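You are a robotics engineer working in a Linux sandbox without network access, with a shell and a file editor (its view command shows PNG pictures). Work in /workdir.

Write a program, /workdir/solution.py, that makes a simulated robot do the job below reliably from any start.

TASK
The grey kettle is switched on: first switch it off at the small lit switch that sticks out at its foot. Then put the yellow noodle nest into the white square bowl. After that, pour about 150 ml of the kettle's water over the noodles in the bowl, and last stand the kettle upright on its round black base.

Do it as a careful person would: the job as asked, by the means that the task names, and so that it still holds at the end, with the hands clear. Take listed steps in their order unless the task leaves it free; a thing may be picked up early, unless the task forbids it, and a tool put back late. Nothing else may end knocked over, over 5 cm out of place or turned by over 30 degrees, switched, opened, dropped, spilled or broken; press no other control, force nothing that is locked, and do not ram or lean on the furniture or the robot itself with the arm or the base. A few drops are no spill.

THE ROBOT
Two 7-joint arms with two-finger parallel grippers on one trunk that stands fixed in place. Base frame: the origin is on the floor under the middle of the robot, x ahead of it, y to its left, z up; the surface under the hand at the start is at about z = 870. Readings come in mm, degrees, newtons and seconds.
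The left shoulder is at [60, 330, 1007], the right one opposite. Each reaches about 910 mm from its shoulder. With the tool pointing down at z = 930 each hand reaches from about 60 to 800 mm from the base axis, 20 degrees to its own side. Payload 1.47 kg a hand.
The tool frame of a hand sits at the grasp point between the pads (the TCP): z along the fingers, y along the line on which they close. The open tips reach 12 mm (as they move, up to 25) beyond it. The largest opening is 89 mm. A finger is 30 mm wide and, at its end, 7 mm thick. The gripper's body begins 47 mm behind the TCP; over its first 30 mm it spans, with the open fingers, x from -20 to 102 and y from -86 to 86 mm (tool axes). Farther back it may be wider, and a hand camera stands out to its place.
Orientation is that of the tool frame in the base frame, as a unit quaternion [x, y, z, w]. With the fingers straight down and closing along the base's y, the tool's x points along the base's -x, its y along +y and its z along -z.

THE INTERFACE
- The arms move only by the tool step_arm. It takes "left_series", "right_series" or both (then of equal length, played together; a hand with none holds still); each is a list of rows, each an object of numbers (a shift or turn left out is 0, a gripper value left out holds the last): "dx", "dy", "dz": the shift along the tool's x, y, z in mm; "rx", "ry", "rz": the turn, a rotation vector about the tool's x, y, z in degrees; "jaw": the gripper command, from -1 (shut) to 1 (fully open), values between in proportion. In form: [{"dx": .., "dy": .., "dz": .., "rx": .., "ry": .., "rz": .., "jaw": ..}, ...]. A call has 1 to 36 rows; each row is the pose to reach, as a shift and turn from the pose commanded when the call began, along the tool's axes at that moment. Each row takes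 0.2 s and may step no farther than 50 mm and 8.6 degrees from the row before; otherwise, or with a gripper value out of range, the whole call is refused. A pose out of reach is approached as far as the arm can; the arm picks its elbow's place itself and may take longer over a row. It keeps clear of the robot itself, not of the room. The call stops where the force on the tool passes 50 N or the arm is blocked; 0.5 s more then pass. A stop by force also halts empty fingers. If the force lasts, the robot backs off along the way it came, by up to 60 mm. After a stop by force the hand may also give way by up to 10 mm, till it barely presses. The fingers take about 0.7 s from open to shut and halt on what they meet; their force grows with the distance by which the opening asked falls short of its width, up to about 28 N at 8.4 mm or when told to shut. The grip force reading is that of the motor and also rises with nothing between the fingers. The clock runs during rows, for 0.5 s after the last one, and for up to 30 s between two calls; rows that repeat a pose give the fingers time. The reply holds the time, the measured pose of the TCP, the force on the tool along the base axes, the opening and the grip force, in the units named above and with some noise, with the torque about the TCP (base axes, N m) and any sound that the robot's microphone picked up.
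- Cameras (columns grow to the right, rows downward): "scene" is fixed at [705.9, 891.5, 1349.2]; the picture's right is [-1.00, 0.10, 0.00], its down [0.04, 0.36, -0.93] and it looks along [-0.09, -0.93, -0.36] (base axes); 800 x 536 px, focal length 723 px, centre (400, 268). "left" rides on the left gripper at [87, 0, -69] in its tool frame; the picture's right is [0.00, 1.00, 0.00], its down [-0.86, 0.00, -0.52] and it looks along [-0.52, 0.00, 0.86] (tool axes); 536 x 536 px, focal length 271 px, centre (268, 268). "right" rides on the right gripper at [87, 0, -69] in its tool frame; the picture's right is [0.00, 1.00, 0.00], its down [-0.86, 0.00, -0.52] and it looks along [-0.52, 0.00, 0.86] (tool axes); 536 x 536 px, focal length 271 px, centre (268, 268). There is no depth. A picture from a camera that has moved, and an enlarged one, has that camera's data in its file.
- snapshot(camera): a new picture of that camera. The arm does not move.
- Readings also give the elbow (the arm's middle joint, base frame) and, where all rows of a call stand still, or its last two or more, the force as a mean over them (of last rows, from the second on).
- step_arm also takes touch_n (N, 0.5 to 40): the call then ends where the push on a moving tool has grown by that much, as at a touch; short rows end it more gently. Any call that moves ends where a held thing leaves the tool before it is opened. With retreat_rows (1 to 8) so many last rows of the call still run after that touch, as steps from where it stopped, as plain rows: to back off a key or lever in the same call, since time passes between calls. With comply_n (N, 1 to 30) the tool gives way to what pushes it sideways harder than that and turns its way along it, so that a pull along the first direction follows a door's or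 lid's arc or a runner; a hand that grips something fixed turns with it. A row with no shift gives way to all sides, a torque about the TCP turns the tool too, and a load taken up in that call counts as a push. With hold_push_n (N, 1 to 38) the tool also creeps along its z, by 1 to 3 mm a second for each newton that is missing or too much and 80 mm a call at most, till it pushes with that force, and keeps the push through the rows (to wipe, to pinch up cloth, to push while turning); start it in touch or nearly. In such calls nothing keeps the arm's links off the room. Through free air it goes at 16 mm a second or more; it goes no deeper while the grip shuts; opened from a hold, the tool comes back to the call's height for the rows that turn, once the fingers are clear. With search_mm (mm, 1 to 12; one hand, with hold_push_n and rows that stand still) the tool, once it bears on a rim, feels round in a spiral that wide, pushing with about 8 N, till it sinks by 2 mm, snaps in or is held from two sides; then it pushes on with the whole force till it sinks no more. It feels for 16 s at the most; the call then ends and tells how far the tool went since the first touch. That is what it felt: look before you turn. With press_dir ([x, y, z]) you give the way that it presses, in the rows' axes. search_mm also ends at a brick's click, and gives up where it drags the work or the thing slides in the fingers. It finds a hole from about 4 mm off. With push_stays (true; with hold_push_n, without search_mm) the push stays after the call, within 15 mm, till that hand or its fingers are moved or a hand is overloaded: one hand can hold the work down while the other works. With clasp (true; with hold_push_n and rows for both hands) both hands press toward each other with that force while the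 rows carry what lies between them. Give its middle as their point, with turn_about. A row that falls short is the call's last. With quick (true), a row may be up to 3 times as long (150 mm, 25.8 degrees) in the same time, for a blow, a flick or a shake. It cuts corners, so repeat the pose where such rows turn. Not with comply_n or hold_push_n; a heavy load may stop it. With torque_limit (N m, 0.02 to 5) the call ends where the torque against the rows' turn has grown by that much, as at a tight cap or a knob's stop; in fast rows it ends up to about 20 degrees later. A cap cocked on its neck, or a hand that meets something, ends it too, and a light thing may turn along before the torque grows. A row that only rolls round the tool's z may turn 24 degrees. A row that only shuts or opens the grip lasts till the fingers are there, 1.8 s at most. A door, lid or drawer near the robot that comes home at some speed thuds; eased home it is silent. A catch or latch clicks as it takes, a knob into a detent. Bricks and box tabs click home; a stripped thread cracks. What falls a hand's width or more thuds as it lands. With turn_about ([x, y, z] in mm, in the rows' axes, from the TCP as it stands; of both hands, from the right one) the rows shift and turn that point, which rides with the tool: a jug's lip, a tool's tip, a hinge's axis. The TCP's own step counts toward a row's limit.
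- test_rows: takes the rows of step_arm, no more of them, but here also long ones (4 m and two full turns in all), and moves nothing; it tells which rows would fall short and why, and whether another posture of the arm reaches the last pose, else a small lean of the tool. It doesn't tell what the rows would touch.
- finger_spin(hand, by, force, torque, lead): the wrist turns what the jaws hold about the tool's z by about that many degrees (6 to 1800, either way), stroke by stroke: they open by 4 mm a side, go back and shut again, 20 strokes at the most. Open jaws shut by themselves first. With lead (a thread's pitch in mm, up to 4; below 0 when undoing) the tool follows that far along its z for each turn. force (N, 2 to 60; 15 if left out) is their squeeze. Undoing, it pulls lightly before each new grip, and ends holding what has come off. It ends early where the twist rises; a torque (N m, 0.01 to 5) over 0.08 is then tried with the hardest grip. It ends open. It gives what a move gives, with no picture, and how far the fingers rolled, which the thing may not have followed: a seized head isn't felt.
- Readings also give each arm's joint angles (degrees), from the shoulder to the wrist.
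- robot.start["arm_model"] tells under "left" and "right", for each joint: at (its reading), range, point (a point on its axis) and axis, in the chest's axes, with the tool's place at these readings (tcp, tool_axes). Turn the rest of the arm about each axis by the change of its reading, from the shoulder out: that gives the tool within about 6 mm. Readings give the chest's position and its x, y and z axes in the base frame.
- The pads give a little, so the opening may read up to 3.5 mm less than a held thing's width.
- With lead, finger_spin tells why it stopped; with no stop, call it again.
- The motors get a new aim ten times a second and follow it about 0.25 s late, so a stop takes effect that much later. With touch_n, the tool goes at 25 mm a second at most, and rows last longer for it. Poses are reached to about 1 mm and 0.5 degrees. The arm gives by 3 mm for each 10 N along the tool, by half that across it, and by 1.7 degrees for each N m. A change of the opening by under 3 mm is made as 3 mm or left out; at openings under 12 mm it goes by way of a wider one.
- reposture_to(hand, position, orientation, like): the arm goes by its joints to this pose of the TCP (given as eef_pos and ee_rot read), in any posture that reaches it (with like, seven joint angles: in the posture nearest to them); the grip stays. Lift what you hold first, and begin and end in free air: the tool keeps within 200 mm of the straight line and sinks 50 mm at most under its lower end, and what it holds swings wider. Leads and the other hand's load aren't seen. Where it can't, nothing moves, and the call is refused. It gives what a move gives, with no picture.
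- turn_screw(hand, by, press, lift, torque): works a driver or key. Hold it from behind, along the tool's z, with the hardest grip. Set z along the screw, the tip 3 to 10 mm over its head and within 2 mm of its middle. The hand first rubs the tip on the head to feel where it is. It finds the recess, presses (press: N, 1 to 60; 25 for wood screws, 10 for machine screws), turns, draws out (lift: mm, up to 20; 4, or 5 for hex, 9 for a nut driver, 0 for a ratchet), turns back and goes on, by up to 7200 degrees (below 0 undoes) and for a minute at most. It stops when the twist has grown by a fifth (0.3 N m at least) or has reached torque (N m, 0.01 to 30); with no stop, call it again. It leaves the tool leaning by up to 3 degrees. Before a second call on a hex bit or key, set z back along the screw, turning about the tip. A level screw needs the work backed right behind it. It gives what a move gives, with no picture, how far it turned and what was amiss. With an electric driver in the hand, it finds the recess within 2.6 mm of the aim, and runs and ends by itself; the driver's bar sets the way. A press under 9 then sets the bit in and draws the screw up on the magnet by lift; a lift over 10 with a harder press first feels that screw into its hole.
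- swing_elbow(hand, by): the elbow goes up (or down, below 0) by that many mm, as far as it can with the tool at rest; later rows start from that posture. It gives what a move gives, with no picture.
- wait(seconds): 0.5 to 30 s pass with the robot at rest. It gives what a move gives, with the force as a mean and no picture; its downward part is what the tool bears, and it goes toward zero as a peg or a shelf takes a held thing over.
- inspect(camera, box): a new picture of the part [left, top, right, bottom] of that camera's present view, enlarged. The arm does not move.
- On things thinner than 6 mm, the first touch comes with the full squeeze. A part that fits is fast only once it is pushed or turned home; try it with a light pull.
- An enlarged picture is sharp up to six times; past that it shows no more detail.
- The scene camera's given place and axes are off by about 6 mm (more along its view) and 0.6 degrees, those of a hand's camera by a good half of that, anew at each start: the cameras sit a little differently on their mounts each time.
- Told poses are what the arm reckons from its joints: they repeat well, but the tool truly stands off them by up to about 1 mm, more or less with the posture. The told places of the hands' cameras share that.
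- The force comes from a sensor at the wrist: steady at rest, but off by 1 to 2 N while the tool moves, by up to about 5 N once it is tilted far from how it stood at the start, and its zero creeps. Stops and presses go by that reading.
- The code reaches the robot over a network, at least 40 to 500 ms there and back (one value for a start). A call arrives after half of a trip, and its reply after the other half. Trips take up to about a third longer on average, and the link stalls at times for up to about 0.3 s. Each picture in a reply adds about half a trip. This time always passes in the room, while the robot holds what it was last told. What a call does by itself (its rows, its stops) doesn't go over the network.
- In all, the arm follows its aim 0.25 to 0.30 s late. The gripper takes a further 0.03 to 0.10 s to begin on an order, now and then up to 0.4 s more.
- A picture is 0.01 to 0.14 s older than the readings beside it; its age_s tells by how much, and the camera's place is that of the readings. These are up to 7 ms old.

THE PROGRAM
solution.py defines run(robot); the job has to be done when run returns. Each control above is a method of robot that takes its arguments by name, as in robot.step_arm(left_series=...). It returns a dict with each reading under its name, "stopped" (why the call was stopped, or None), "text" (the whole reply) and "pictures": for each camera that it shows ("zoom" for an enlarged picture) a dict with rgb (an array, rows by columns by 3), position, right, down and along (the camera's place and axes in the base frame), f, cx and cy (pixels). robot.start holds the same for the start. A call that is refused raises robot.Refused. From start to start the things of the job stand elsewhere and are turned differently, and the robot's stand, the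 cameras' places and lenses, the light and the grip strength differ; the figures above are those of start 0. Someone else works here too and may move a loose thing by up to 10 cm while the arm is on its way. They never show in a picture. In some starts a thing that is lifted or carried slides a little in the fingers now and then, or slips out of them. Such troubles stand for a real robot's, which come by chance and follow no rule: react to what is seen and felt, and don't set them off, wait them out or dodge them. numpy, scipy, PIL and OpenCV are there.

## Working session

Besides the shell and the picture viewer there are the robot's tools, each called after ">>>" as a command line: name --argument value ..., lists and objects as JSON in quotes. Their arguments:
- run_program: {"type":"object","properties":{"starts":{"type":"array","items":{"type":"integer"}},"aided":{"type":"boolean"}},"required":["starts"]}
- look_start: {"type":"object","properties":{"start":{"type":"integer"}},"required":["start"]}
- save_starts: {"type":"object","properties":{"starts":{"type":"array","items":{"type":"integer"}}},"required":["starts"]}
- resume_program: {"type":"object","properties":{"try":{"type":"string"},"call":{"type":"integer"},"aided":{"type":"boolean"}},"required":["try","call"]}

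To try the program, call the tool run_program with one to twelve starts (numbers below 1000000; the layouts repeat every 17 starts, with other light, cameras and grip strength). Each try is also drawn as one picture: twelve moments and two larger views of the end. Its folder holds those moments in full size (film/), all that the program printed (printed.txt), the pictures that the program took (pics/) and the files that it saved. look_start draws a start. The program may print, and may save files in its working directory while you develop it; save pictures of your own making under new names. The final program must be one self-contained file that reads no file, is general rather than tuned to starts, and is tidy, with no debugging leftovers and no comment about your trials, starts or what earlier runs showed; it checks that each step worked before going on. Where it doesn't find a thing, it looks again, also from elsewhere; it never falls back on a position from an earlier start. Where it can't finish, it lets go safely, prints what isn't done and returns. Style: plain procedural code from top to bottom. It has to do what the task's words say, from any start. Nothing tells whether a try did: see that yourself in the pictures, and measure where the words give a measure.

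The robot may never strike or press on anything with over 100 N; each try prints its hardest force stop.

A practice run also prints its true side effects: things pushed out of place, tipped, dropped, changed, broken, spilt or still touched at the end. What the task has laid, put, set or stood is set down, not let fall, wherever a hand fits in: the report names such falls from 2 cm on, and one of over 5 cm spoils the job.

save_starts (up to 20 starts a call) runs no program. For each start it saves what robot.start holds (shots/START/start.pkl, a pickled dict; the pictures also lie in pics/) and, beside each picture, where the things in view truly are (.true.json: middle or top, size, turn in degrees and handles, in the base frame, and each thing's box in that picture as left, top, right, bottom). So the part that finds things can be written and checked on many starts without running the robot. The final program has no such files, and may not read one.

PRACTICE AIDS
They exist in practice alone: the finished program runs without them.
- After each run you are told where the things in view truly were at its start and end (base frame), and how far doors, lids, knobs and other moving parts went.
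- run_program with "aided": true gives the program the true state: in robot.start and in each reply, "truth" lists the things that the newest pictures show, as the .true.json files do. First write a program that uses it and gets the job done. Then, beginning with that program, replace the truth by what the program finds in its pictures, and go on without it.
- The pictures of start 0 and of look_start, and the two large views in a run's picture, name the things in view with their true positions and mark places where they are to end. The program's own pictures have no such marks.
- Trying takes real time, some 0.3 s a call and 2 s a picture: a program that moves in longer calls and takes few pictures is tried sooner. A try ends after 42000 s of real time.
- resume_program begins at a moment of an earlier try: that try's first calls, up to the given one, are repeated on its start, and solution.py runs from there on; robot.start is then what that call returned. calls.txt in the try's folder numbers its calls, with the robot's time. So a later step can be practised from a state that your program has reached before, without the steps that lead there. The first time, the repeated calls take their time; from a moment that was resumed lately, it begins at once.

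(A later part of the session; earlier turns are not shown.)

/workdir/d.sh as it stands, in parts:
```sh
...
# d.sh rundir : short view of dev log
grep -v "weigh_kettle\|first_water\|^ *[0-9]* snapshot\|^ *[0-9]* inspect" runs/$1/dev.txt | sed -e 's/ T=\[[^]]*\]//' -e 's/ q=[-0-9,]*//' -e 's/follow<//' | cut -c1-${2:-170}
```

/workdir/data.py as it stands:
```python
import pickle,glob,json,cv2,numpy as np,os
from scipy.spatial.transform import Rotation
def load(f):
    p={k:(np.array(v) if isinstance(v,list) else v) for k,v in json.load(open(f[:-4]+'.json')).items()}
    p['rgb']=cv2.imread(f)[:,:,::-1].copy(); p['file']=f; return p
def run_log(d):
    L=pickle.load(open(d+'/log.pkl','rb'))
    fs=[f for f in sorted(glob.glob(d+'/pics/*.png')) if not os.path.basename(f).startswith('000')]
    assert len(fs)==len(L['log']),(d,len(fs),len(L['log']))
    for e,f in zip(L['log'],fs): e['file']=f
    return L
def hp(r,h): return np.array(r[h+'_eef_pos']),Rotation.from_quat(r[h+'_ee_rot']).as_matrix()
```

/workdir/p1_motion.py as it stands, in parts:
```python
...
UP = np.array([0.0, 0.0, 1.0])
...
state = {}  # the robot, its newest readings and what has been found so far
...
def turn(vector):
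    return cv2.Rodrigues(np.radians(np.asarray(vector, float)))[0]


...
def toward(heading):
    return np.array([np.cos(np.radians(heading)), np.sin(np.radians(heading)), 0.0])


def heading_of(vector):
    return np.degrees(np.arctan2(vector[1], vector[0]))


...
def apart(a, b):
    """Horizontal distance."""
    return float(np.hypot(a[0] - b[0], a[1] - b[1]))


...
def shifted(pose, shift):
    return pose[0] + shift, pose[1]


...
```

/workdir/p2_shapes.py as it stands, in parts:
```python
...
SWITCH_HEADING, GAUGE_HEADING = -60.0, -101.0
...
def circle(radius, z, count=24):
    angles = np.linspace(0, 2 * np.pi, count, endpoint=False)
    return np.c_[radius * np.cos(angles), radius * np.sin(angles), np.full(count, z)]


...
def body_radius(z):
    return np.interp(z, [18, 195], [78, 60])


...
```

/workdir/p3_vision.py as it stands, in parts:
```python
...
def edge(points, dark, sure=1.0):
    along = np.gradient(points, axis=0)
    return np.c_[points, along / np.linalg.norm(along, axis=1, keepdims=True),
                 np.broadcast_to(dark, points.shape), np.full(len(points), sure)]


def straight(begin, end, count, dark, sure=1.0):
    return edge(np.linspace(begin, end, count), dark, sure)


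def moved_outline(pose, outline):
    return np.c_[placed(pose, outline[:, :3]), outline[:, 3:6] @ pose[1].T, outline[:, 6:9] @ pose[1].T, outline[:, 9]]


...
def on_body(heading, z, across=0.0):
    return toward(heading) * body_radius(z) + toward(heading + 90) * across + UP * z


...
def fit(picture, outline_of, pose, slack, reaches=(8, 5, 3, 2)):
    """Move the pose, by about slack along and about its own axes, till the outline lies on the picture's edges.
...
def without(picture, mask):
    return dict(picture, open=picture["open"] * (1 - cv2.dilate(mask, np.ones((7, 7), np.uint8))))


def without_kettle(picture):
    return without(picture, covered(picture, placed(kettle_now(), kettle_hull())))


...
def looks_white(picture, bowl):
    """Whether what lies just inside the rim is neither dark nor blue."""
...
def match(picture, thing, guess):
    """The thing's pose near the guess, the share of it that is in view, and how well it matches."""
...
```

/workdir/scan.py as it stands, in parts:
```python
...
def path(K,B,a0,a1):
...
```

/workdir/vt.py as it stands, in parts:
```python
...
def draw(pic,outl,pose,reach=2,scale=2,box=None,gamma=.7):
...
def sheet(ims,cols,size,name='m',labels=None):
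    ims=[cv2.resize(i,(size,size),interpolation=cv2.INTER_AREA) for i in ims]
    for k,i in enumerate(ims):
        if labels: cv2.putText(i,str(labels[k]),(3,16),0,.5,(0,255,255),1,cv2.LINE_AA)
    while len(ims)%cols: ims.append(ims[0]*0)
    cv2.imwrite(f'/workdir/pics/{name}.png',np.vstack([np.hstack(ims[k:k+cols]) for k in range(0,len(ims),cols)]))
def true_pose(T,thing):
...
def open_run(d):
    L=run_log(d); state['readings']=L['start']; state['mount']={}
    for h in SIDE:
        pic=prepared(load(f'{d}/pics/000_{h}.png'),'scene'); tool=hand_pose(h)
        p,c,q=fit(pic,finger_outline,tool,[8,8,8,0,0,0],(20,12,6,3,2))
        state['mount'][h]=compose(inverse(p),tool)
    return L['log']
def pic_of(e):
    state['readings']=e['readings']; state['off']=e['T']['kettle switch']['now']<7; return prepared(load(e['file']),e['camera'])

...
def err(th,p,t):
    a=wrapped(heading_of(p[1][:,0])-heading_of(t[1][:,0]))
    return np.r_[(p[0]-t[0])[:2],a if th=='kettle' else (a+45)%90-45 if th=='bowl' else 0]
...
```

```bash
cd /workdir && cat > w17.py <<'EOF'
exec(open('vt.py').read())
ims=[];lab=[]
for a in sys.argv[1:]:
    d,ks=a.split(':')
    L=open_run('runs/'+d)
    for k,e in enumerate(L):
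        if int(os.path.basename(e['file'])[:3]) not in map(int,ks.split(',')): continue
        pic=pic_of(e); p2=without(pic,pic['yellow'])
        pose,seen,q=match(p2,'bowl',true_pose(e['T'],'bowl'))
        ims.append(draw(p2,bowl_outline,pose,box='auto',scale=4,gamma=1)); lab.append(f"{os.path.basename(e['file'])} {seen:.2f}/{q:.2f}")
sheet(ims,3,520,'m',lab)
EOF
ls runs/023_start44/pics | grep png | head -20 | tr '\n' ' '; grep -B1 "SPOT bowl" runs/023_start44/dev.txt | grep -v "^--" | cut -c1-130 | head -50
```

```text
000_left.png 000_right.png 000_scene.png 003_right.png 007_right.png 009_right.png 016_right.png 021_right.png 024_right.png 032_right.png 037_right.png 040_right.png 047_right.png 054_right.png 056_right.png 058_right.png 067_right.png 069_right.png 077_right.png 078_right.png       SPOT kettle True [864. -11.] err [ 4.  -9.8  0.2] 1.00/0.04 1.00/0.62* 1.00/0.41 1.00/0.13
      SPOT bowl True [652. -64.] err [ 8.  -5.2 -0.3] 1.00/0.00 1.00/0.69* 1.00/0.00 1.00/0.00
      SPOT kettle True [865.  -0.] err [ 5.3  1.2 -0.3] 1.00/0.41* 1.00/0.72* 1.00/0.62* 1.00/0.70*
      SPOT bowl True [651. -57.] err [6.7 2.5 0.1] 1.00/0.74*
  5 snapshot right ['view', 'stands_still']
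      SPOT bowl True [650. -60.] err [ 5.8 -0.8  0.3] 1.00/0.49* 1.00/0.51* 0.72/0.33 1.00/0.34
  7 snapshot right ['view', 'stands_still']
      SPOT bowl True [649. -60.] err [ 5.5 -0.7  0.4] 0.81/0.52* 0.80/0.47* 0.29/0.00 0.46/0.38
 12 snapshot right ['view', 'find']
      SPOT bowl True [591. -36.] err [ 4.9 -0.8 -0. ] 1.00/0.33* 1.00/0.41* 0.59/0.00 0.61/0.00
 16 snapshot right ['view', 'switch_off']
      SPOT bowl False [591. -36.] err [ 4.9 -0.8 -0. ] 0.31/0.96 0.35/0.00 0.69/0.33 0.41/0.00
 18 snapshot right ['view', 'flip_switch']
      SPOT bowl False [591. -36.] err [ 4.9 -0.8 -0. ] 0.00/0.00* 0.54/0.23 0.44/0.37 0.53/0.31
 24 snapshot right ['view', 'switch_off']
      SPOT bowl False [591. -36.] err [ 4.9 -0.8 -0. ] 0.34/0.85* 0.39/0.00 0.50/0.42 0.31/0.00
 28 snapshot right ['view', 'stands_still']
      SPOT bowl True [587. -31.] err [0.9 4.  0.2] 1.00/0.35* 1.00/0.45* 1.00/0.34 1.00/0.38
 30 snapshot right ['view', 'stands_still']
      SPOT bowl True [586. -31.] err [0.4 3.8 0.1] 0.81/0.52* 0.81/0.55* 0.51/0.22 0.46/0.41
 35 snapshot right ['view', 'find']
      SPOT bowl True [646. -51.] err [0.4 3.5 0.3] 1.00/0.44* 1.00/0.45* 1.00/0.33 0.70/0.29
 50 snapshot right ['view', 'stands_still']
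      SPOT bowl True [651. -56.] err [ 5.  -1.3  0.2] 0.74/0.63* 0.74/0.71* 0.70/0.23 0.62/0.00
      ~ noodle nest [643. -54. 966.   0.   0.] 76.0
      SPOT bowl True [651. -56.] err [ 4.9 -1.3  0.2] 0.57/0.72*
 59 snapshot right ['view', 'find']
      SPOT bowl True [654. -56.] err [ 5.2 -0.9  0.4] 1.00/0.55* 1.00/0.53* 1.00/0.35 1.00/0.38
 76 snapshot left ['view', 'watch_for']
      SPOT bowl True [650. -57.] err [ 0.7 -2.  -0. ] 0.82/0.89*
 80 snapshot left ['view', 'watched_still']
      SPOT bowl True [649. -56.] err [ 0.3 -1.1 -2. ] 0.84/0.64* 0.84/0.84* 0.82/0.67* 1.00/0.34
 84 snapshot left ['view', 'watched_still']
      SPOT bowl True [649. -56.] err [ 0.3 -1.5 -2.3] 0.84/0.79*
```

```bash
cd /workdir && python3 w17.py 023_start44:3,7,9,16,32,40
```

```text
(no output)
```

View /workdir/pics/m.png

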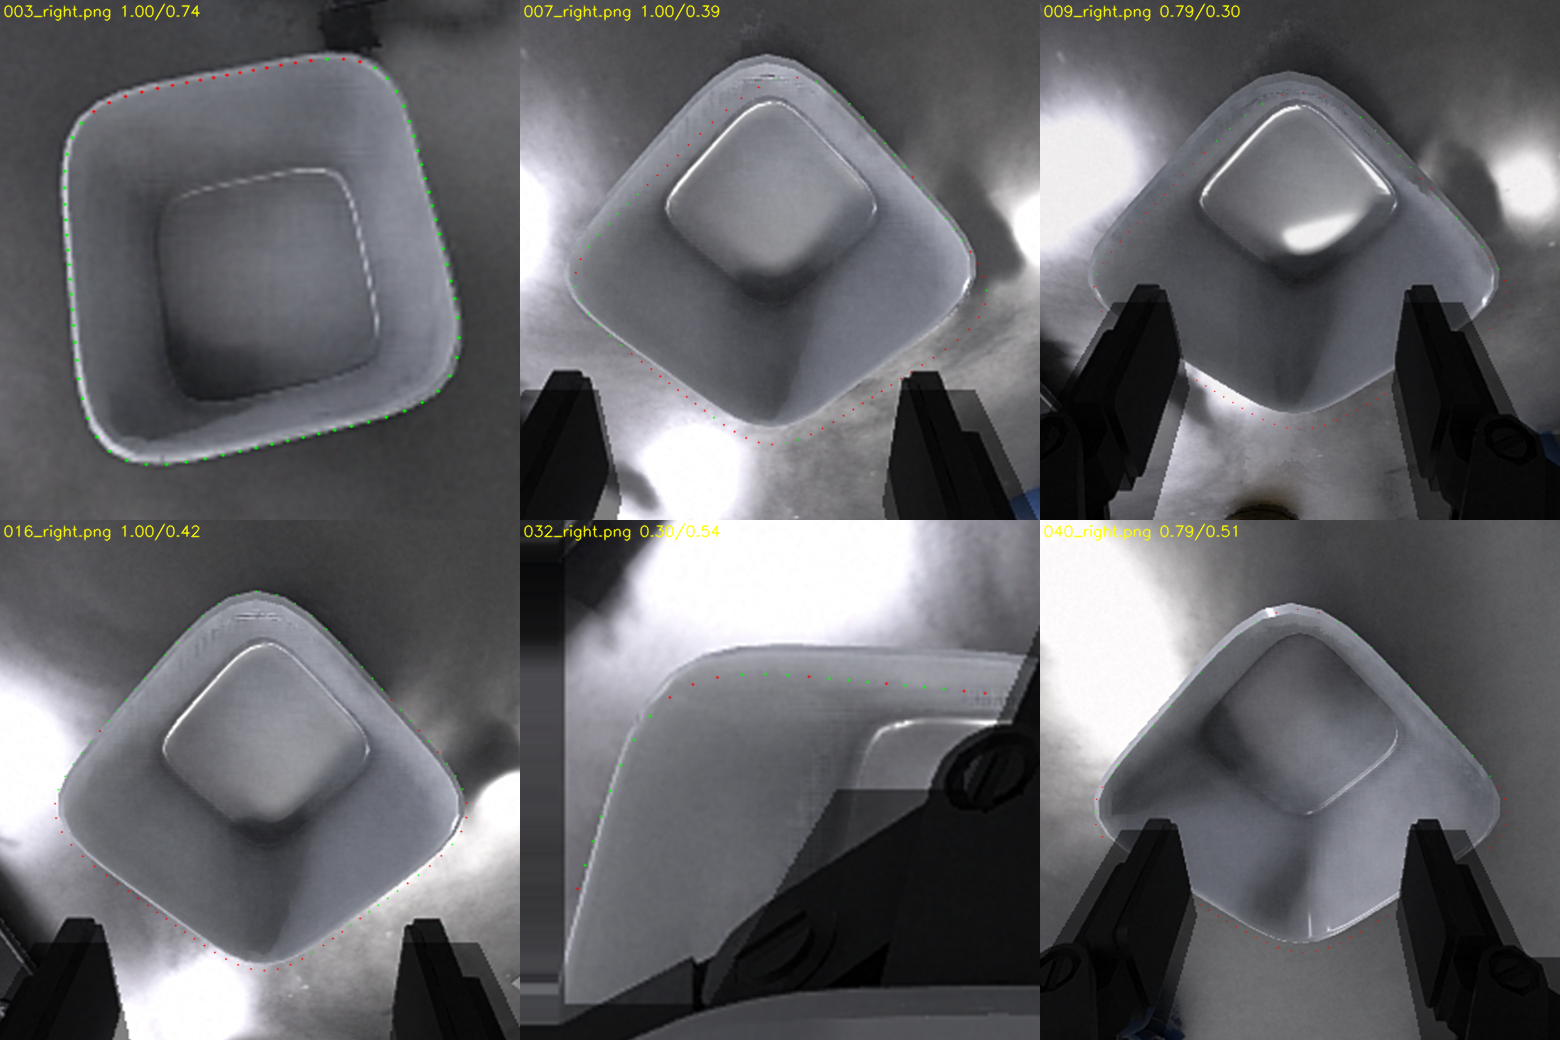

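```bash
cd /workdir && cat > w18.py <<'EOF'
exec(open('vt.py').read())
S=[[10,10,1,0,0,8],[10,10,3,0,0,8],[10,10,6,0,0,8],[10,10,4,1.5,1.5,8]]
rows=[]
rng=np.random.default_rng(0)
for d in sorted(glob.glob('runs/023_start*')+glob.glob('runs/022_start*')):
    L=open_run(d); n=0
    for e in L:
        w=e['who']
        if e['file'].endswith('zoom.png') or 'square bowl' not in e['seen'] or e['camera']=='scene': continue
        if not any(k in w for k in ('enter_bowl','overlook','slide_bowl','bring_over_bowl','nest_into_bowl')) or 'take_kettle' in w: continue
        n+=1
        if n>14: break
        pic=pic_of(e); t=true_pose(e['T'],'bowl'); p2=without(pic,pic['yellow'])
        if e['held'] is not None:
            state['held']=e['held']; p2=without_kettle(p2); state.pop('held')
        g=e['belief']['bowl'] if apart(e['belief']['bowl'][0],t[0])<8 else shifted(t,np.r_[rng.normal(0,2,2),0])
        r=[]
        for s in S:
            p,seen,q=fit(p2,bowl_outline,g,s); r.append([seen,q,apart(p[0],t[0]),p[0][2]-870,looks_white(p2,p)])
        if r[0][0]>.5: rows.append((d[5:],np.linalg.norm(pic['position']-t[0]),np.array(r)))
A=np.array([r[2] for r in rows]); near=np.array([r[1]<300 for r in rows]); np.set_printoptions(precision=2)
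for name,sel in (('near',near),('far',~near)):
  for k,s in enumerate(S): print(name,sel.sum(),s,'q',np.percentile(A[sel,k,1],[0,2,5,10,50]),'err',np.percentile(A[sel,k,2],[50,90,100]),'z',np.percentile(A[sel,k,3],[0,50,100]),'white',A[sel,k,4].mean())
for r in rows:
    if r[2][2,1]<.68 or not r[2][2,4]: print(r[0],round(r[1]),r[2][:,1],r[2][2])
EOF
python3 w18.py; grep -n "GRIP\|take_kettle r" runs/023_start55/dev.txt | sed -e 's/ T=\[[^]]*\]//' -e 's/ q=[-0-9,]*//' | cut -c1-190
```

```text
near 127 [10, 10, 1, 0, 0, 8] q [0.33 0.46 0.53 0.7  0.89] err [1.68 2.66 6.28] z [-0.54 -0.02  0.95] white 1.0
near 127 [10, 10, 3, 0, 0, 8] q [0.42 0.71 0.76 0.79 0.89] err [1.69 2.89 5.67] z [-4.37 -0.12  3.39] white 1.0
near 127 [10, 10, 6, 0, 0, 8] q [0.56 0.73 0.76 0.8  0.9 ] err [1.68 2.98 5.56] z [-5.75 -0.13  3.5 ] white 1.0
near 127 [10, 10, 4, 1.5, 1.5, 8] q [0.56 0.75 0.8  0.81 0.91] err [1.73 2.9  6.66] z [-4.45 -0.11  3.27] white 1.0
far 71 [10, 10, 1, 0, 0, 8] q [0.58 0.6  0.63 0.68 0.9 ] err [2.71 5.82 8.26] z [-0.07  0.18  0.4 ] white 1.0
far 71 [10, 10, 3, 0, 0, 8] q [0.47 0.56 0.71 0.82 1.  ] err [2.15 4.45 8.23] z [-0.22  1.47  3.68] white 1.0
far 71 [10, 10, 6, 0, 0, 8] q [0.35 0.82 0.86 0.93 1.  ] err [2.77 5.42 8.19] z [-0.44  2.27  8.57] white 1.0
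far 71 [10, 10, 4, 1.5, 1.5, 8] q [0.58 0.75 0.88 0.93 1.  ] err [2.37 4.88 8.05] z [-0.42  1.74  6.98] white 1.0
023_start44 252 [0.33 0.42 0.56 0.56] [ 1.    0.56  2.32 -3.94  1.  ]
023_start47 378 [0.58 0.54 0.35 0.58] [0.61 0.35 5.05 1.18 1.  ]
83: 53  94.3 [117] follow<move<take_kettle r p=[ 782.  -125.4 1013.9] F=[-1.6  1.4  1.8] gap=46.3/0
86: 55  96.8 [121] follow<move<take_kettle r p=[ 821.1 -137.1 1014. ] F=[-1.6  1.1  1.8] gap=46.3/0
87: 56  99.3 [123] follow<feel<take_kettle r p=[ 865.2 -132.1 1013.9] F=[-1.7  1.3  1.6] gap=46.3/0
88: 57 101.2 [126] follow<set_gap<take_kettle r p=[ 864.3 -130.2 1014.3] F=[-1.7  3.5  2. ] gap=22.8/28
96:      GRIP change [ 3.5 -4.1 -7.8] [-1.  -3.   2.5] err [-3.6 -1.9  0.2] [-0.1  0.1  5.9]
102:      GRIP change [ 5.7 -1.7 -8.6] [-0.8 -2.5 -0.3] err [-3.2  1.2 -2.4] [-0.3 -0.1  4. ]
108:      GRIP change [-11.6   2.6  10.3] [0.9 5.5 0.3] err [-0.6  2.5 -3.4] [ 0.3 -0.3  4.7]
117:      GRIP change [ 0.3 -0.4 -0.9] [-0.2  0.   0.7] err [-0.   2.1 -5.3] [ 0.  -0.4  5.2]
126:      GRIP change [ 9.4 -5.6 -4.9] [ 0.2 -4.8  4.2] err [-2.7 -1.6  0.5] [ 0.2 -0.5  8.6]
132:      GRIP change [ 2.6  3.  -2.7] [ 0.3 -0.7 -1.2] err [-4.6 -2.3  1.5] [0.6 0.2 8.7]
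138:      GRIP change [0.9 0.6 0. ] [-0.  -0.3 -0.1] err [-3.8 -2.6  1. ] [ 0.2 -0.   8.9]
```

```bash
cd /workdir && sed -n 74,100p runs/023_start55/dev.txt | sed -e 's/ T=\[[^]]*\]//' -e 's/ q=[-0-9,]*//' | cut -c1-190; grep -A1 "'stands_still'" runs/02[23]*/dev.txt | grep "SPOT kettle" | sed 's/dev.txt-//; s/runs.//; s/ *SPOT kettle True//' | awk '{print}' | cut -c1-110
```

```text
 46  81.2 [103] swing<park<nest_into_bowl l p=[ 339.9  520.1 1169.7] F=[0.1 0.  0. ] gap=82.0/0
 47  84.5 [106] swing<travel<go_to_view r p=[ 597.2  -87.6 1129.9] F=[-1.9  1.4  2. ] gap=42.4/0
 48 snapshot right ['view', 'overlook']
      SPOT kettle True [857.  -6.] err [-2.8 -3.1 -0.6] 1.00/0.73*
 49  88.2 [111] swing<travel<watch l p=[ 618.8  196.7 1212.3] F=[-0.2  0.2 -0.1] gap=82.0/0
 50  90.4 [113] swing<travel<face_handle r p=[ 681.9 -135.9 1109.9] F=[-1.1  1.2  2.1] gap=42.4/0
 51  91.7 [115] follow<move<travel r p=[ 703.9 -127.7 1063.9] F=[-1.9  1.   1.8] gap=46.3/0
 52 snapshot right ['view', 'stands_still']
      SPOT kettle True [859.  -5.] err [-0.6 -2.9 -2.4] 0.87/0.54*
 53  94.3 [117] follow<move<take_kettle r p=[ 782.  -125.4 1013.9] F=[-1.6  1.4  1.8] gap=46.3/0
 54 snapshot right ['view', 'stands_still']
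      SPOT kettle True [856.  -9.] err [-4.1 -6.5  5.4] 0.62/0.51* 0.76/0.42 0.00/0.00 0.64/0.55*
 55  96.8 [121] follow<move<take_kettle r p=[ 821.1 -137.1 1014. ] F=[-1.6  1.1  1.8] gap=46.3/0
 56  99.3 [123] follow<feel<take_kettle r p=[ 865.2 -132.1 1013.9] F=[-1.7  1.3  1.6] gap=46.3/0
 57 101.2 [126] follow<set_gap<take_kettle r p=[ 864.3 -130.2 1014.3] F=[-1.7  3.5  2. ] gap=22.8/28
      ~ kettle switch [764. -64. 908.   0.   0.] 
      ~ kettle [860. -39. 984.   0.   0.] -90.0
      ~ kettle lid [ 861.  -11. 1085.   -0.    0.] 
 58 103.3 [129] follow<move<move_kettle r p=[ 864.9 -132.3 1036.6] F=[ -2.1   2.  -12.2] gap=23.9/28 slip=[ 3.3 -0.4 -4.5][-0.2 -1.5 -3.7]
 59 105.5 [133] follow<settle<move_kettle r p=[ 865.7 -130.7 1049.3] F=[ -1.4   1.3 -11.1] gap=24.8/28 slip=[ 6.6 -2.7 -8. ][-0.7 -3.1 -3.3]
 60 107.2 [135] weigh<take_kettle<attempt r p=[ 864.8 -130.2 1048.1] F=[ -1.6   1.1 -10.9] gap=24.8/28 slip=[ 7.2 -2.5 -7.8][-0.7 -3.1 -3.4]
 61 inspect left ['close_view', 'check_grip']
      GRIP change [ 3.5 -4.1 -7.8] [-1.  -3.   2.5] err [-3.6 -1.9  0.2] [-0.1  0.1  5.9]
 62 snapshot left ['view', 'watch_for']
      SPOT bowl True [546. -48.] err [ 0.8  2.8 -1.4] 0.84/1.00*
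 63 116.7 [149] follow<move<move_kettle r p=[ 577.1 -265.2 1111.2] F=[ -2.2   1.3 -11. ] gap=26.5/28 slip=[ 8.8 -2.8 -6. ][-0.4 -2.4 -4.5]
 64 117.8 [151] follow<settle<move_kettle r p=[ 578.1 -264.7 1114.9] F=[ -2.    1.2 -11.2] gap=26.5/28 slip=[ 8.7 -3.1 -6.1][-0.4 -2.5 -4.3]
022_start17/ [907. -56.] err [-2.7 -3.1  0.3] 0.86/0.72*
022_start17/ [907. -55.] err [-2.5 -2.5 -0.1] 0.61/0.59* 0.00/0.00 0.00/0.00 0.63/0.40
022_start18/ [909. -55.] err [-0.6 -2.2 -0.3] 0.88/0.72*
022_start18/ [909. -54.] err [-0.9 -1.7 -1.5] 0.62/0.54* 0.86/0.24 0.88/0.36 0.00/0.00
022_start21/ [856.   0.] err [-4.3  1.9  0.7] 0.89/0.58* 0.89/0.58* 0.84/0.24 0.81/0.23
022_start21/ [858.   1.] err [-2.9  2.3  0. ] 0.62/0.56* 0.88/0.32 0.63/0.56* 0.00/0.00
022_start22/ [858.  -4.] err [-2.3 -2.6  0.4] 0.88/0.66*
022_start22/ [858.  -4.] err [-2.3 -2.8 -0. ] 0.62/0.59* 0.84/0.23 0.73/0.13 0.90/0.37
022_start23/ [ 859. -104.] err [-1.3 -1.5 -0.6] 0.87/0.60* 0.87/0.65* 0.90/0.27 0.90/0.21
022_start23/ [ 857. -104.] err [-2.6 -1.4  0.6] 0.61/0.62*
022_start24/ [861. -54.] err [ 0.5 -1.9  0. ] 0.88/0.63*
022_start24/ [861. -54.] err [ 0.7 -1.  -0.3] 0.61/0.64*
022_start27/ [859.  -2.] err [-1.4 -0.9  0.6] 0.90/0.62*
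022_start27/ [859.  -2.] err [-1.5 -0.8  0.3] 0.64/0.57* 0.00/0.00 0.85/0.32 0.74/0.17
022_start31/ [859.  -5.] err [-0.8 -2.8 -0. ] 0.87/0.68*
022_start31/ [859.  -6.] err [-0.8 -3.1 -0.5] 0.62/0.66*
022_start32/ [859.  48.] err [-1.  -0.8  0.3] 0.86/0.68*
022_start32/ [860.  48.] err [-0.5 -0.6 -0.1] 0.61/0.60* 0.00/0.00 0.76/0.18 0.75/0.50
022_start33/ [858. -50.] err [-1.6  1.7  0.6] 0.90/0.58* 0.90/0.57* 1.00/0.37 0.92/0.29
022_start33/ [ 816. -128.] err [-43.7 -76.3  67.3] 0.66/0.57 0.88/0.29 0.00/0.00 0.90/0.74*
022_start33/ [858. -50.] err [-1.7  1.7  0.4] 0.91/0.59* 0.93/0.37* 0.91/0.54* 0.74/0.24
022_start33/ [859. -50.] err [-1.4  1.2  0.4] 0.65/0.54* 0.86/0.32 0.79/0.24 0.85/0.25
022_start46/ [860. -51.] err [ 0.1  0.3 -0. ] 0.90/0.68*
022_start46/ [860. -51.] err [-0.2  0.2 -0.7] 0.64/0.59* 0.67/0.25 0.00/0.00 0.71/0.24
023_start34/ [910. -53.] err [-0.3 -1.  -0.4] 0.84/0.61*
023_start34/ [909. -55.] err [-1.2 -2.5  0.9] 0.61/0.64*
023_start35/ [907. -51.] err [-2.8  0.2 -0.7] 0.87/0.58*
023_start35/ [908. -53.] err [-2.3 -1.1 -0.1] 0.64/0.58*
023_start36/ [860.  -5.] err [ 0.3 -2.6  0.2] 0.88/0.68*
023_start36/ [860.  -4.] err [ 0.2 -2.  -0.2] 0.62/0.65*
023_start39/ [859.  -2.] err [-0.5 -0.5  0.2] 0.88/0.61*
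023_start39/ [860.  -2.] err [-0.1 -0.7 -0.4] 0.62/0.60*
023_start41/ [865. -52.] err [ 5.9 -0.7  0.4] 0.89/0.60*
023_start41/ [866. -53.] err [ 6.1 -1.2 -0.2] 0.62/0.56*
023_start44/ [866.  -2.] err [ 6.2 -1.  -0.2] 0.90/0.67*
023_start44/ [866.  -2.] err [ 5.5 -0.5 -0.5] 0.62/0.62*
023_start47/ [859.  -5.] err [-0.6 -2.1  0.5] 0.86/0.56*
023_start47/ [858.  -6.] err [-1.7 -3.4  1.3] 0.62/0.53*
023_start48/ [862.  -5.] err [ 1.7 -2.2 -0.4] 0.85/0.71*
023_start48/ [861.  -4.] err [ 1.  -1.9 -0.5] 0.60/0.57*
023_start49/ [857.  48.] err [-2.6  0.5  0.3] 0.86/0.69*
023_start49/ [857.  48.] err [-3.   0.3 -0.1] 0.59/0.61*
023_start50/ [859. -58.] err [-0.5 -5.3  0.2] 0.87/0.59*
023_start50/ [858. -58.] err [-1.6 -5.4  0.5] 0.60/0.58*
023_start55/ [859.  -5.] err [-0.6 -2.9 -2.4] 0.87/0.54*
023_start55/ [856.  -9.] err [-4.1 -6.5  5.4] 0.62/0.51* 0.76/0.42 0.00/0.00 0.64/0.55*
023_start59/ [858.  47.] err [-1.9 -2.  -0.4] 0.87/0.65*
023_start59/ [858.  47.] err [-2.3 -1.8 -0.3] 0.61/0.65*
```

```bash
cd /workdir && cat > w19.py <<'EOF'
exec(open('vt.py').read())
ims=[];lab=[]
for d in sys.argv[1:]:
    L=open_run('runs/'+d)
    E=[e for e in L if 'take_kettle' in e['who'] and e['camera']=='right'][-3:]
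    for e in E:
        pic=pic_of(e); t=true_pose(e['T'],'kettle')
        pose,seen,q=match(pic,'kettle',e['belief']['kettle'])
        ims.append(draw(pic,kettle_outline,pose,box='auto',scale=3,gamma=.5)); lab.append(f"{os.path.basename(e['file'])} {seen:.2f}/{q:.2f} {err('kettle',pose,t)}")
sheet(ims,3,620,'m',lab)
EOF
python3 w19.py 023_start55 023_start47
```

```text
(no output)
```

View /workdir/pics/m.png

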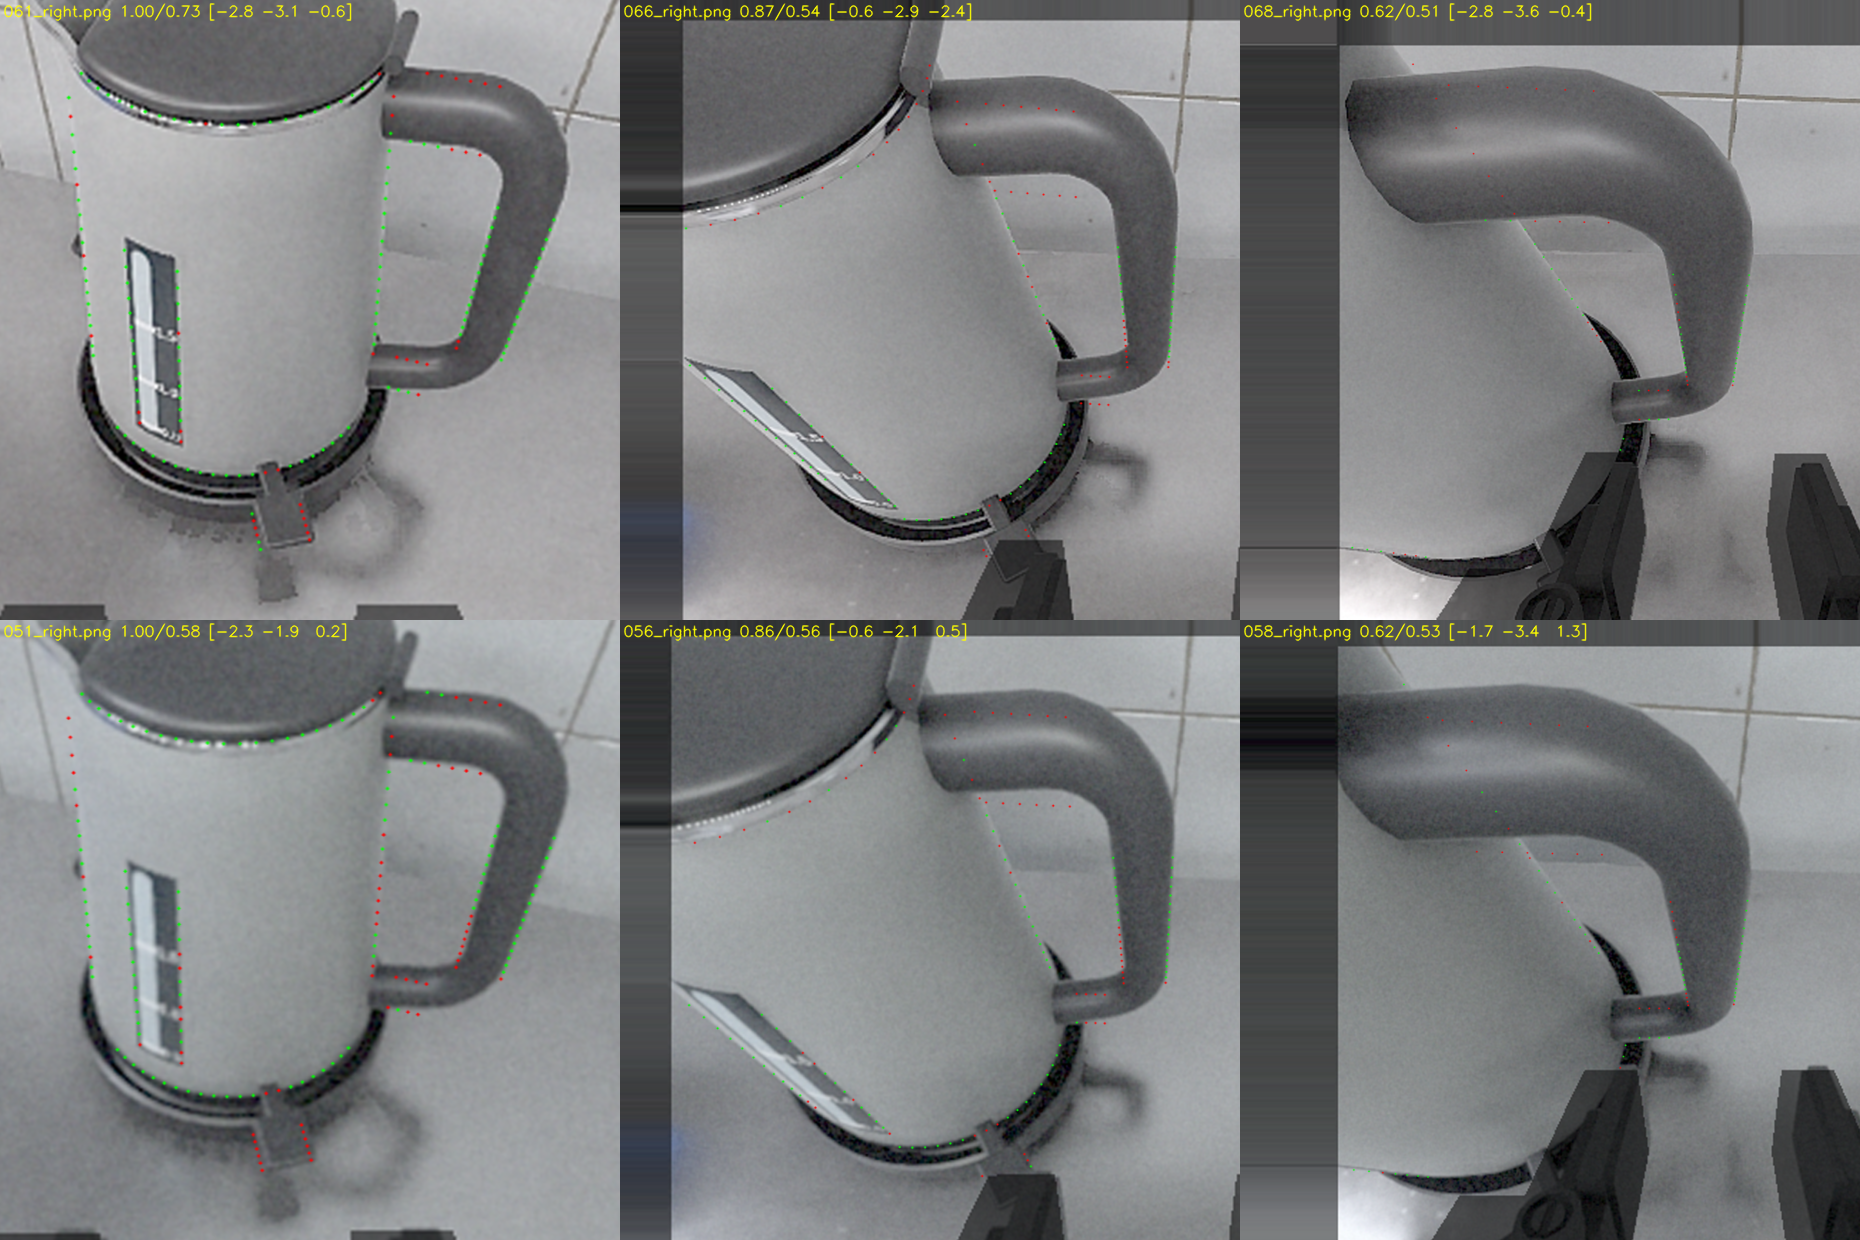

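```bash
cd /workdir && cat > w20.py <<'EOF'
exec(open('vt.py').read())
P=dict(tz0=178.5,tz1=178.5,tr=11,vx0=122,vx1=125.8,vr=11,bz=38,br=8,lr=59.7,lz=197,fr=78,fz=18,gh=-101,gw=12,sz0=19,sz1=16,sw=12.5,dr=0)
def body_o(eye):
    parts=[edge(circle(P['fr'],P['fz'],72),-UP),edge(circle(P['lr'],P['lz'],72),UP)]
    for side in (1,-1):
        flank=heading_of(eye)+side*np.degrees(np.arccos(min(1,(80-eye[2]/10)/np.hypot(eye[0],eye[1]))))
        parts.append(straight(on_body(flank,35)+toward(flank)*P['dr'],on_body(flank,175)+toward(flank)*P['dr'],20,-toward(flank),0))
        parts.append(straight(on_body(P['gh'],40,P['gw']*side),on_body(P['gh'],140,P['gw']*side),14,-side*toward(P['gh']+90)))
    parts=np.vstack(parts)
    facing=np.sum(parts[:,:2]*(eye-parts[:,:3])[:,:2],axis=1)/np.linalg.norm(eye-parts[:,:3],axis=1)
    return parts[(parts[:,9]==0)|(facing>15)]
def kettle_o(eye):
    parts=[]
    for begin,end,radius,count in (([72,0,P['tz0']],[98,0,P['tz1']],P['tr'],6),([P['vx0'],0,145],[P['vx1'],0,65],P['vr'],18),([88,0,P['bz']],[104,0,P['bz']],P['br'],4)):
        across=np.cross(np.subtract(end,begin),np.subtract(begin,eye)); across*=radius/np.linalg.norm(across)
        parts+=[straight(begin+out,end+out,count,-out/radius) for out in (across,-across)]
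    for side in (1,-1):
        parts.append(moved_outline((np.zeros(3),turn(UP*SWITCH_HEADING)),straight([101,P['sw']*side,P['sz0']],[120,P['sw']*side,P['sz1']],6,[0,-side,0])))
    parts=np.vstack(parts)
    rays=parts[:,None,:3]+(eye-parts[:,None,:3])*np.linspace(0,.6,25)[:,None]
    behind=(np.hypot(rays[...,0],rays[...,1])<body_radius(rays[...,2])+3)&(rays[...,2]<215)
    return np.vstack([body_o(eye),parts[~behind.any(axis=1)]])
D=[]
for d in sorted(glob.glob('runs/023_start*')):
    L=open_run(d)
    E=[e for e in L if 'take_kettle' in e['who'] and e['camera']=='right'][-3:]+[e for e in L if 'switch_off' in e['who'] and 'kettle' in e['seen']][:2]+[e for e in L if 'check_grip' in e['who']][:1]
    for e in E:
        pic=pic_of(e); t=true_pose(e['T'],'kettle'); z='check_grip' in e['who']
        p=fit(pic,kettle_outline,t,[10,10,4,1,1,5],(24,14,8,4,3) if z else (8,5,3,2))[0]
        pic={k:v for k,v in pic.items() if k not in('rgb','yellow')}
        D.append([pic,p,t,(14,8,4,3) if z else (8,5,3,2)])
def score(show=False):
    R=[]
    for pic,p,t,r in D:
        pose,seen,q=fit(pic,kettle_o,p,[10,10,4,1,1,5],r); R.append(np.r_[q,err('kettle',pose,t),pose[0][2]-t[0][2]])
    R=np.array(R)
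    if show: np.set_printoptions(precision=2); print('q',np.percentile(R[:,0],[0,10,50]),'mean',R.mean(0),'sd',R.std(0),'max',np.abs(R).max(0),flush=True)
    return R[:,0].mean()
best=score(True)
for steps in ((-4,-2,2,4),(-1.5,-.7,.7,1.5)):
    for k in P:
        v0=P[k]; bv=v0
        for s in steps:
            P[k]=v0+s*(.5 if k in('tr','vr','br','sw','gw','dr','vx0','vx1','fr','gh') else 1); q=score()
            if q>best+.001: best,bv=q,P[k]
        P[k]=bv
    print(P,round(best,3)); score(True)
EOF
time python3 w20.py
```

```text
q [0.49 0.59 0.66] mean [ 0.66 -0.75 -0.78 -0.11  1.53] sd [0.06 2.54 2.25 0.55 2.45] max [0.76 6.3  6.36 2.63 6.27]
{'tz0': 178.5, 'tz1': 180.5, 'tr': 11, 'vx0': 123.0, 'vx1': 126.8, 'vr': 11, 'bz': 38, 'br': 8, 'lr': 59.7, 'lz': 197, 'fr': 79.0, 'fz': 18, 'gh': -103.0, 'gw': 12, 'sz0': 23, 'sz1': 18, 'sw': 11.5, 'dr': 0} 0.724
q [0.57 0.62 0.74] mean [ 0.72  0.21 -0.28  0.78  1.1 ] sd [0.06 2.56 2.13 0.68 2.32] max [0.81 7.31 5.79 1.79 5.58]
{'tz0': 178.5, 'tz1': 180.5, 'tr': 11, 'vx0': 123.0, 'vx1': 127.55, 'vr': 11, 'bz': 38, 'br': 8, 'lr': 58.2, 'lz': 197, 'fr': 79.0, 'fz': 18, 'gh': -103.0, 'gw': 12, 'sz0': 23, 'sz1': 18, 'sw': 11.5, 'dr': 0} 0.735
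q [0.56 0.64 0.76] mean [ 0.73  0.51 -0.09  0.87  0.72] sd [0.07 2.47 2.1  0.77 2.36] max [0.84 7.46 5.73 2.13 5.63]
real	1m55.766s
user	1m55.361s
sys	0m0.362s
```

```bash
cd /workdir && cat > w21.py <<'EOF'
src=open('w20.py').read().split('best=score')[0]
exec(src)
P.update({'vx0':123,'vx1':127.5,'fr':79,'gh':-102.5,'sz0':23,'sz1':18,'sw':11.5,'lr':58.5})
best=score(True)
def grid(keys,vals):
    global best
    base={k:P[k] for k in keys}; bv=base
    for v in vals:
        P.update({k:base[k]+x for k,x in zip(keys,v)}); q=score(); print(keys,v,round(q,3),end='; ')
        if q>best+.001: best,bv=q,{k:P[k] for k in keys}
    P.update(bv); print('->',bv)
grid(['tz0','tz1'],[(2,2),(4,4),(6,6),(2,5),(4,7),(0,4),(8,8)])
grid(['tr'],[(-1,),(-.5,),(.5,),(1,)])
grid(['bz'],[(2,),(4,),(6,)])
grid(['br'],[(-1,),(1,),(2,)])
grid(['lr','lz'],[(0,2),(-2,0),(-2,2),(0,4),(1,2)])
grid(['fz'],[(-1,),(1,),(2,)])
grid(['vr'],[(-.5,),(.5,)])
grid(['dr'],[(-.5,),(.5,),(1,)])
print(P); score(True)
EOF
time python3 w21.py | cut -c1-420
```

```text
q [0.48 0.6  0.74] mean [ 0.72  0.48 -0.13  0.79  0.86] sd [0.08 2.47 2.07 0.74 2.33] max [0.82 7.44 5.81 2.17 5.13]
['tz0', 'tz1'] (2, 2) 0.719; ['tz0', 'tz1'] (4, 4) 0.705; ['tz0', 'tz1'] (6, 6) 0.704; ['tz0', 'tz1'] (2, 5) 0.701; ['tz0', 'tz1'] (4, 7) 0.703; ['tz0', 'tz1'] (0, 4) 0.719; ['tz0', 'tz1'] (8, 8) 0.702; -> {'tz0': 178.5, 'tz1': 178.5}
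['tr'] (-1,) 0.716; ['tr'] (-0.5,) 0.721; ['tr'] (0.5,) 0.723; ['tr'] (1,) 0.72; -> {'tr': 11.5}
['bz'] (2,) 0.719; ['bz'] (4,) 0.717; ['bz'] (6,) 0.723; -> {'bz': 38}
['br'] (-1,) 0.719; ['br'] (1,) 0.727; ['br'] (2,) 0.723; -> {'br': 9}
['lr', 'lz'] (0, 2) 0.697; ['lr', 'lz'] (-2, 0) 0.698; ['lr', 'lz'] (-2, 2) 0.679; ['lr', 'lz'] (0, 4) 0.669; ['lr', 'lz'] (1, 2) 0.708; -> {'lr': 58.5, 'lz': 197}
['fz'] (-1,) 0.725; ['fz'] (1,) 0.723; ['fz'] (2,) 0.721; -> {'fz': 18}
['vr'] (-0.5,) 0.697; ['vr'] (0.5,) 0.698; -> {'vr': 11}
['dr'] (-0.5,) 0.707; ['dr'] (0.5,) 0.706; ['dr'] (1,) 0.677; -> {'dr': 0}
{'tz0': 178.5, 'tz1': 178.5, 'tr': 11.5, 'vx0': 123, 'vx1': 127.5, 'vr': 11, 'bz': 38, 'br': 9, 'lr': 58.5, 'lz': 197, 'fr': 79, 'fz': 18, 'gh': -102.5, 'gw': 12, 'sz0': 23, 'sz1': 18, 'sw': 11.5, 'dr': 0}
q [0.47 0.61 0.75] mean [ 0.73  0.49 -0.1   0.9   1.01] sd [0.08 2.49 2.06 0.69 2.38] max [0.83 7.41 5.84 2.21 5.54]
real	0m23.976s
user	0m23.842s
sys	0m0.288s
```

```bash
cd /workdir && cat > w21.py <<'EOF'
src=open('w20.py').read().split('best=score')[0]
exec(src)
P0=dict(P)
for ch in ({'vx0':123,'vx1':127.5,'sz0':23,'sz1':18,'sw':11.5,'br':9,'tr':11.5},{'vx0':123,'vx1':127.5,'sz0':23,'sz1':18,'sw':11.5,'br':9,'tr':11.5,'fr':79,'lr':58.5},{'sz0':23,'sz1':18,'sw':11.5,'br':9,'tr':11.5,'fr':79,'lr':58.5},{'sz0':23,'sz1':18,'sw':11.5,'vx0':122.5,'vx1':126.8,'br':9,'tr':11.5,'fr':78.5,'lr':59,'gh':-101.5}):
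    P.update(P0); P.update(ch); print(ch); score(True)
EOF
python3 w21.py
```

```text
{'vx0': 123, 'vx1': 127.5, 'sz0': 23, 'sz1': 18, 'sw': 11.5, 'br': 9, 'tr': 11.5}
q [0.47 0.57 0.67] mean [ 0.66 -0.32 -0.26  0.48  0.96] sd [0.07 2.53 2.15 0.77 2.4 ] max [0.77 6.53 6.4  2.19 5.39]
{'vx0': 123, 'vx1': 127.5, 'sz0': 23, 'sz1': 18, 'sw': 11.5, 'br': 9, 'tr': 11.5, 'fr': 79, 'lr': 58.5}
q [0.47 0.59 0.68] mean [ 0.67  0.53 -0.15  0.43  0.93] sd [0.06 2.46 2.05 0.85 2.48] max [0.76 7.15 5.86 2.34 5.54]
{'sz0': 23, 'sz1': 18, 'sw': 11.5, 'br': 9, 'tr': 11.5, 'fr': 79, 'lr': 58.5}
q [0.5  0.57 0.65] mean [ 0.64  0.14 -0.79  0.23  1.84] sd [0.05 2.57 2.12 0.76 2.51] max [0.74 6.87 6.63 2.38 6.81]
{'sz0': 23, 'sz1': 18, 'sw': 11.5, 'vx0': 122.5, 'vx1': 126.8, 'br': 9, 'tr': 11.5, 'fr': 78.5, 'lr': 59, 'gh': -101.5}
q [0.5  0.61 0.7 ] mean [ 0.7  -0.1  -0.45  0.57  1.3 ] sd [0.07 2.49 2.08 0.65 2.44] max [0.81 6.69 6.28 2.56 5.75]
```

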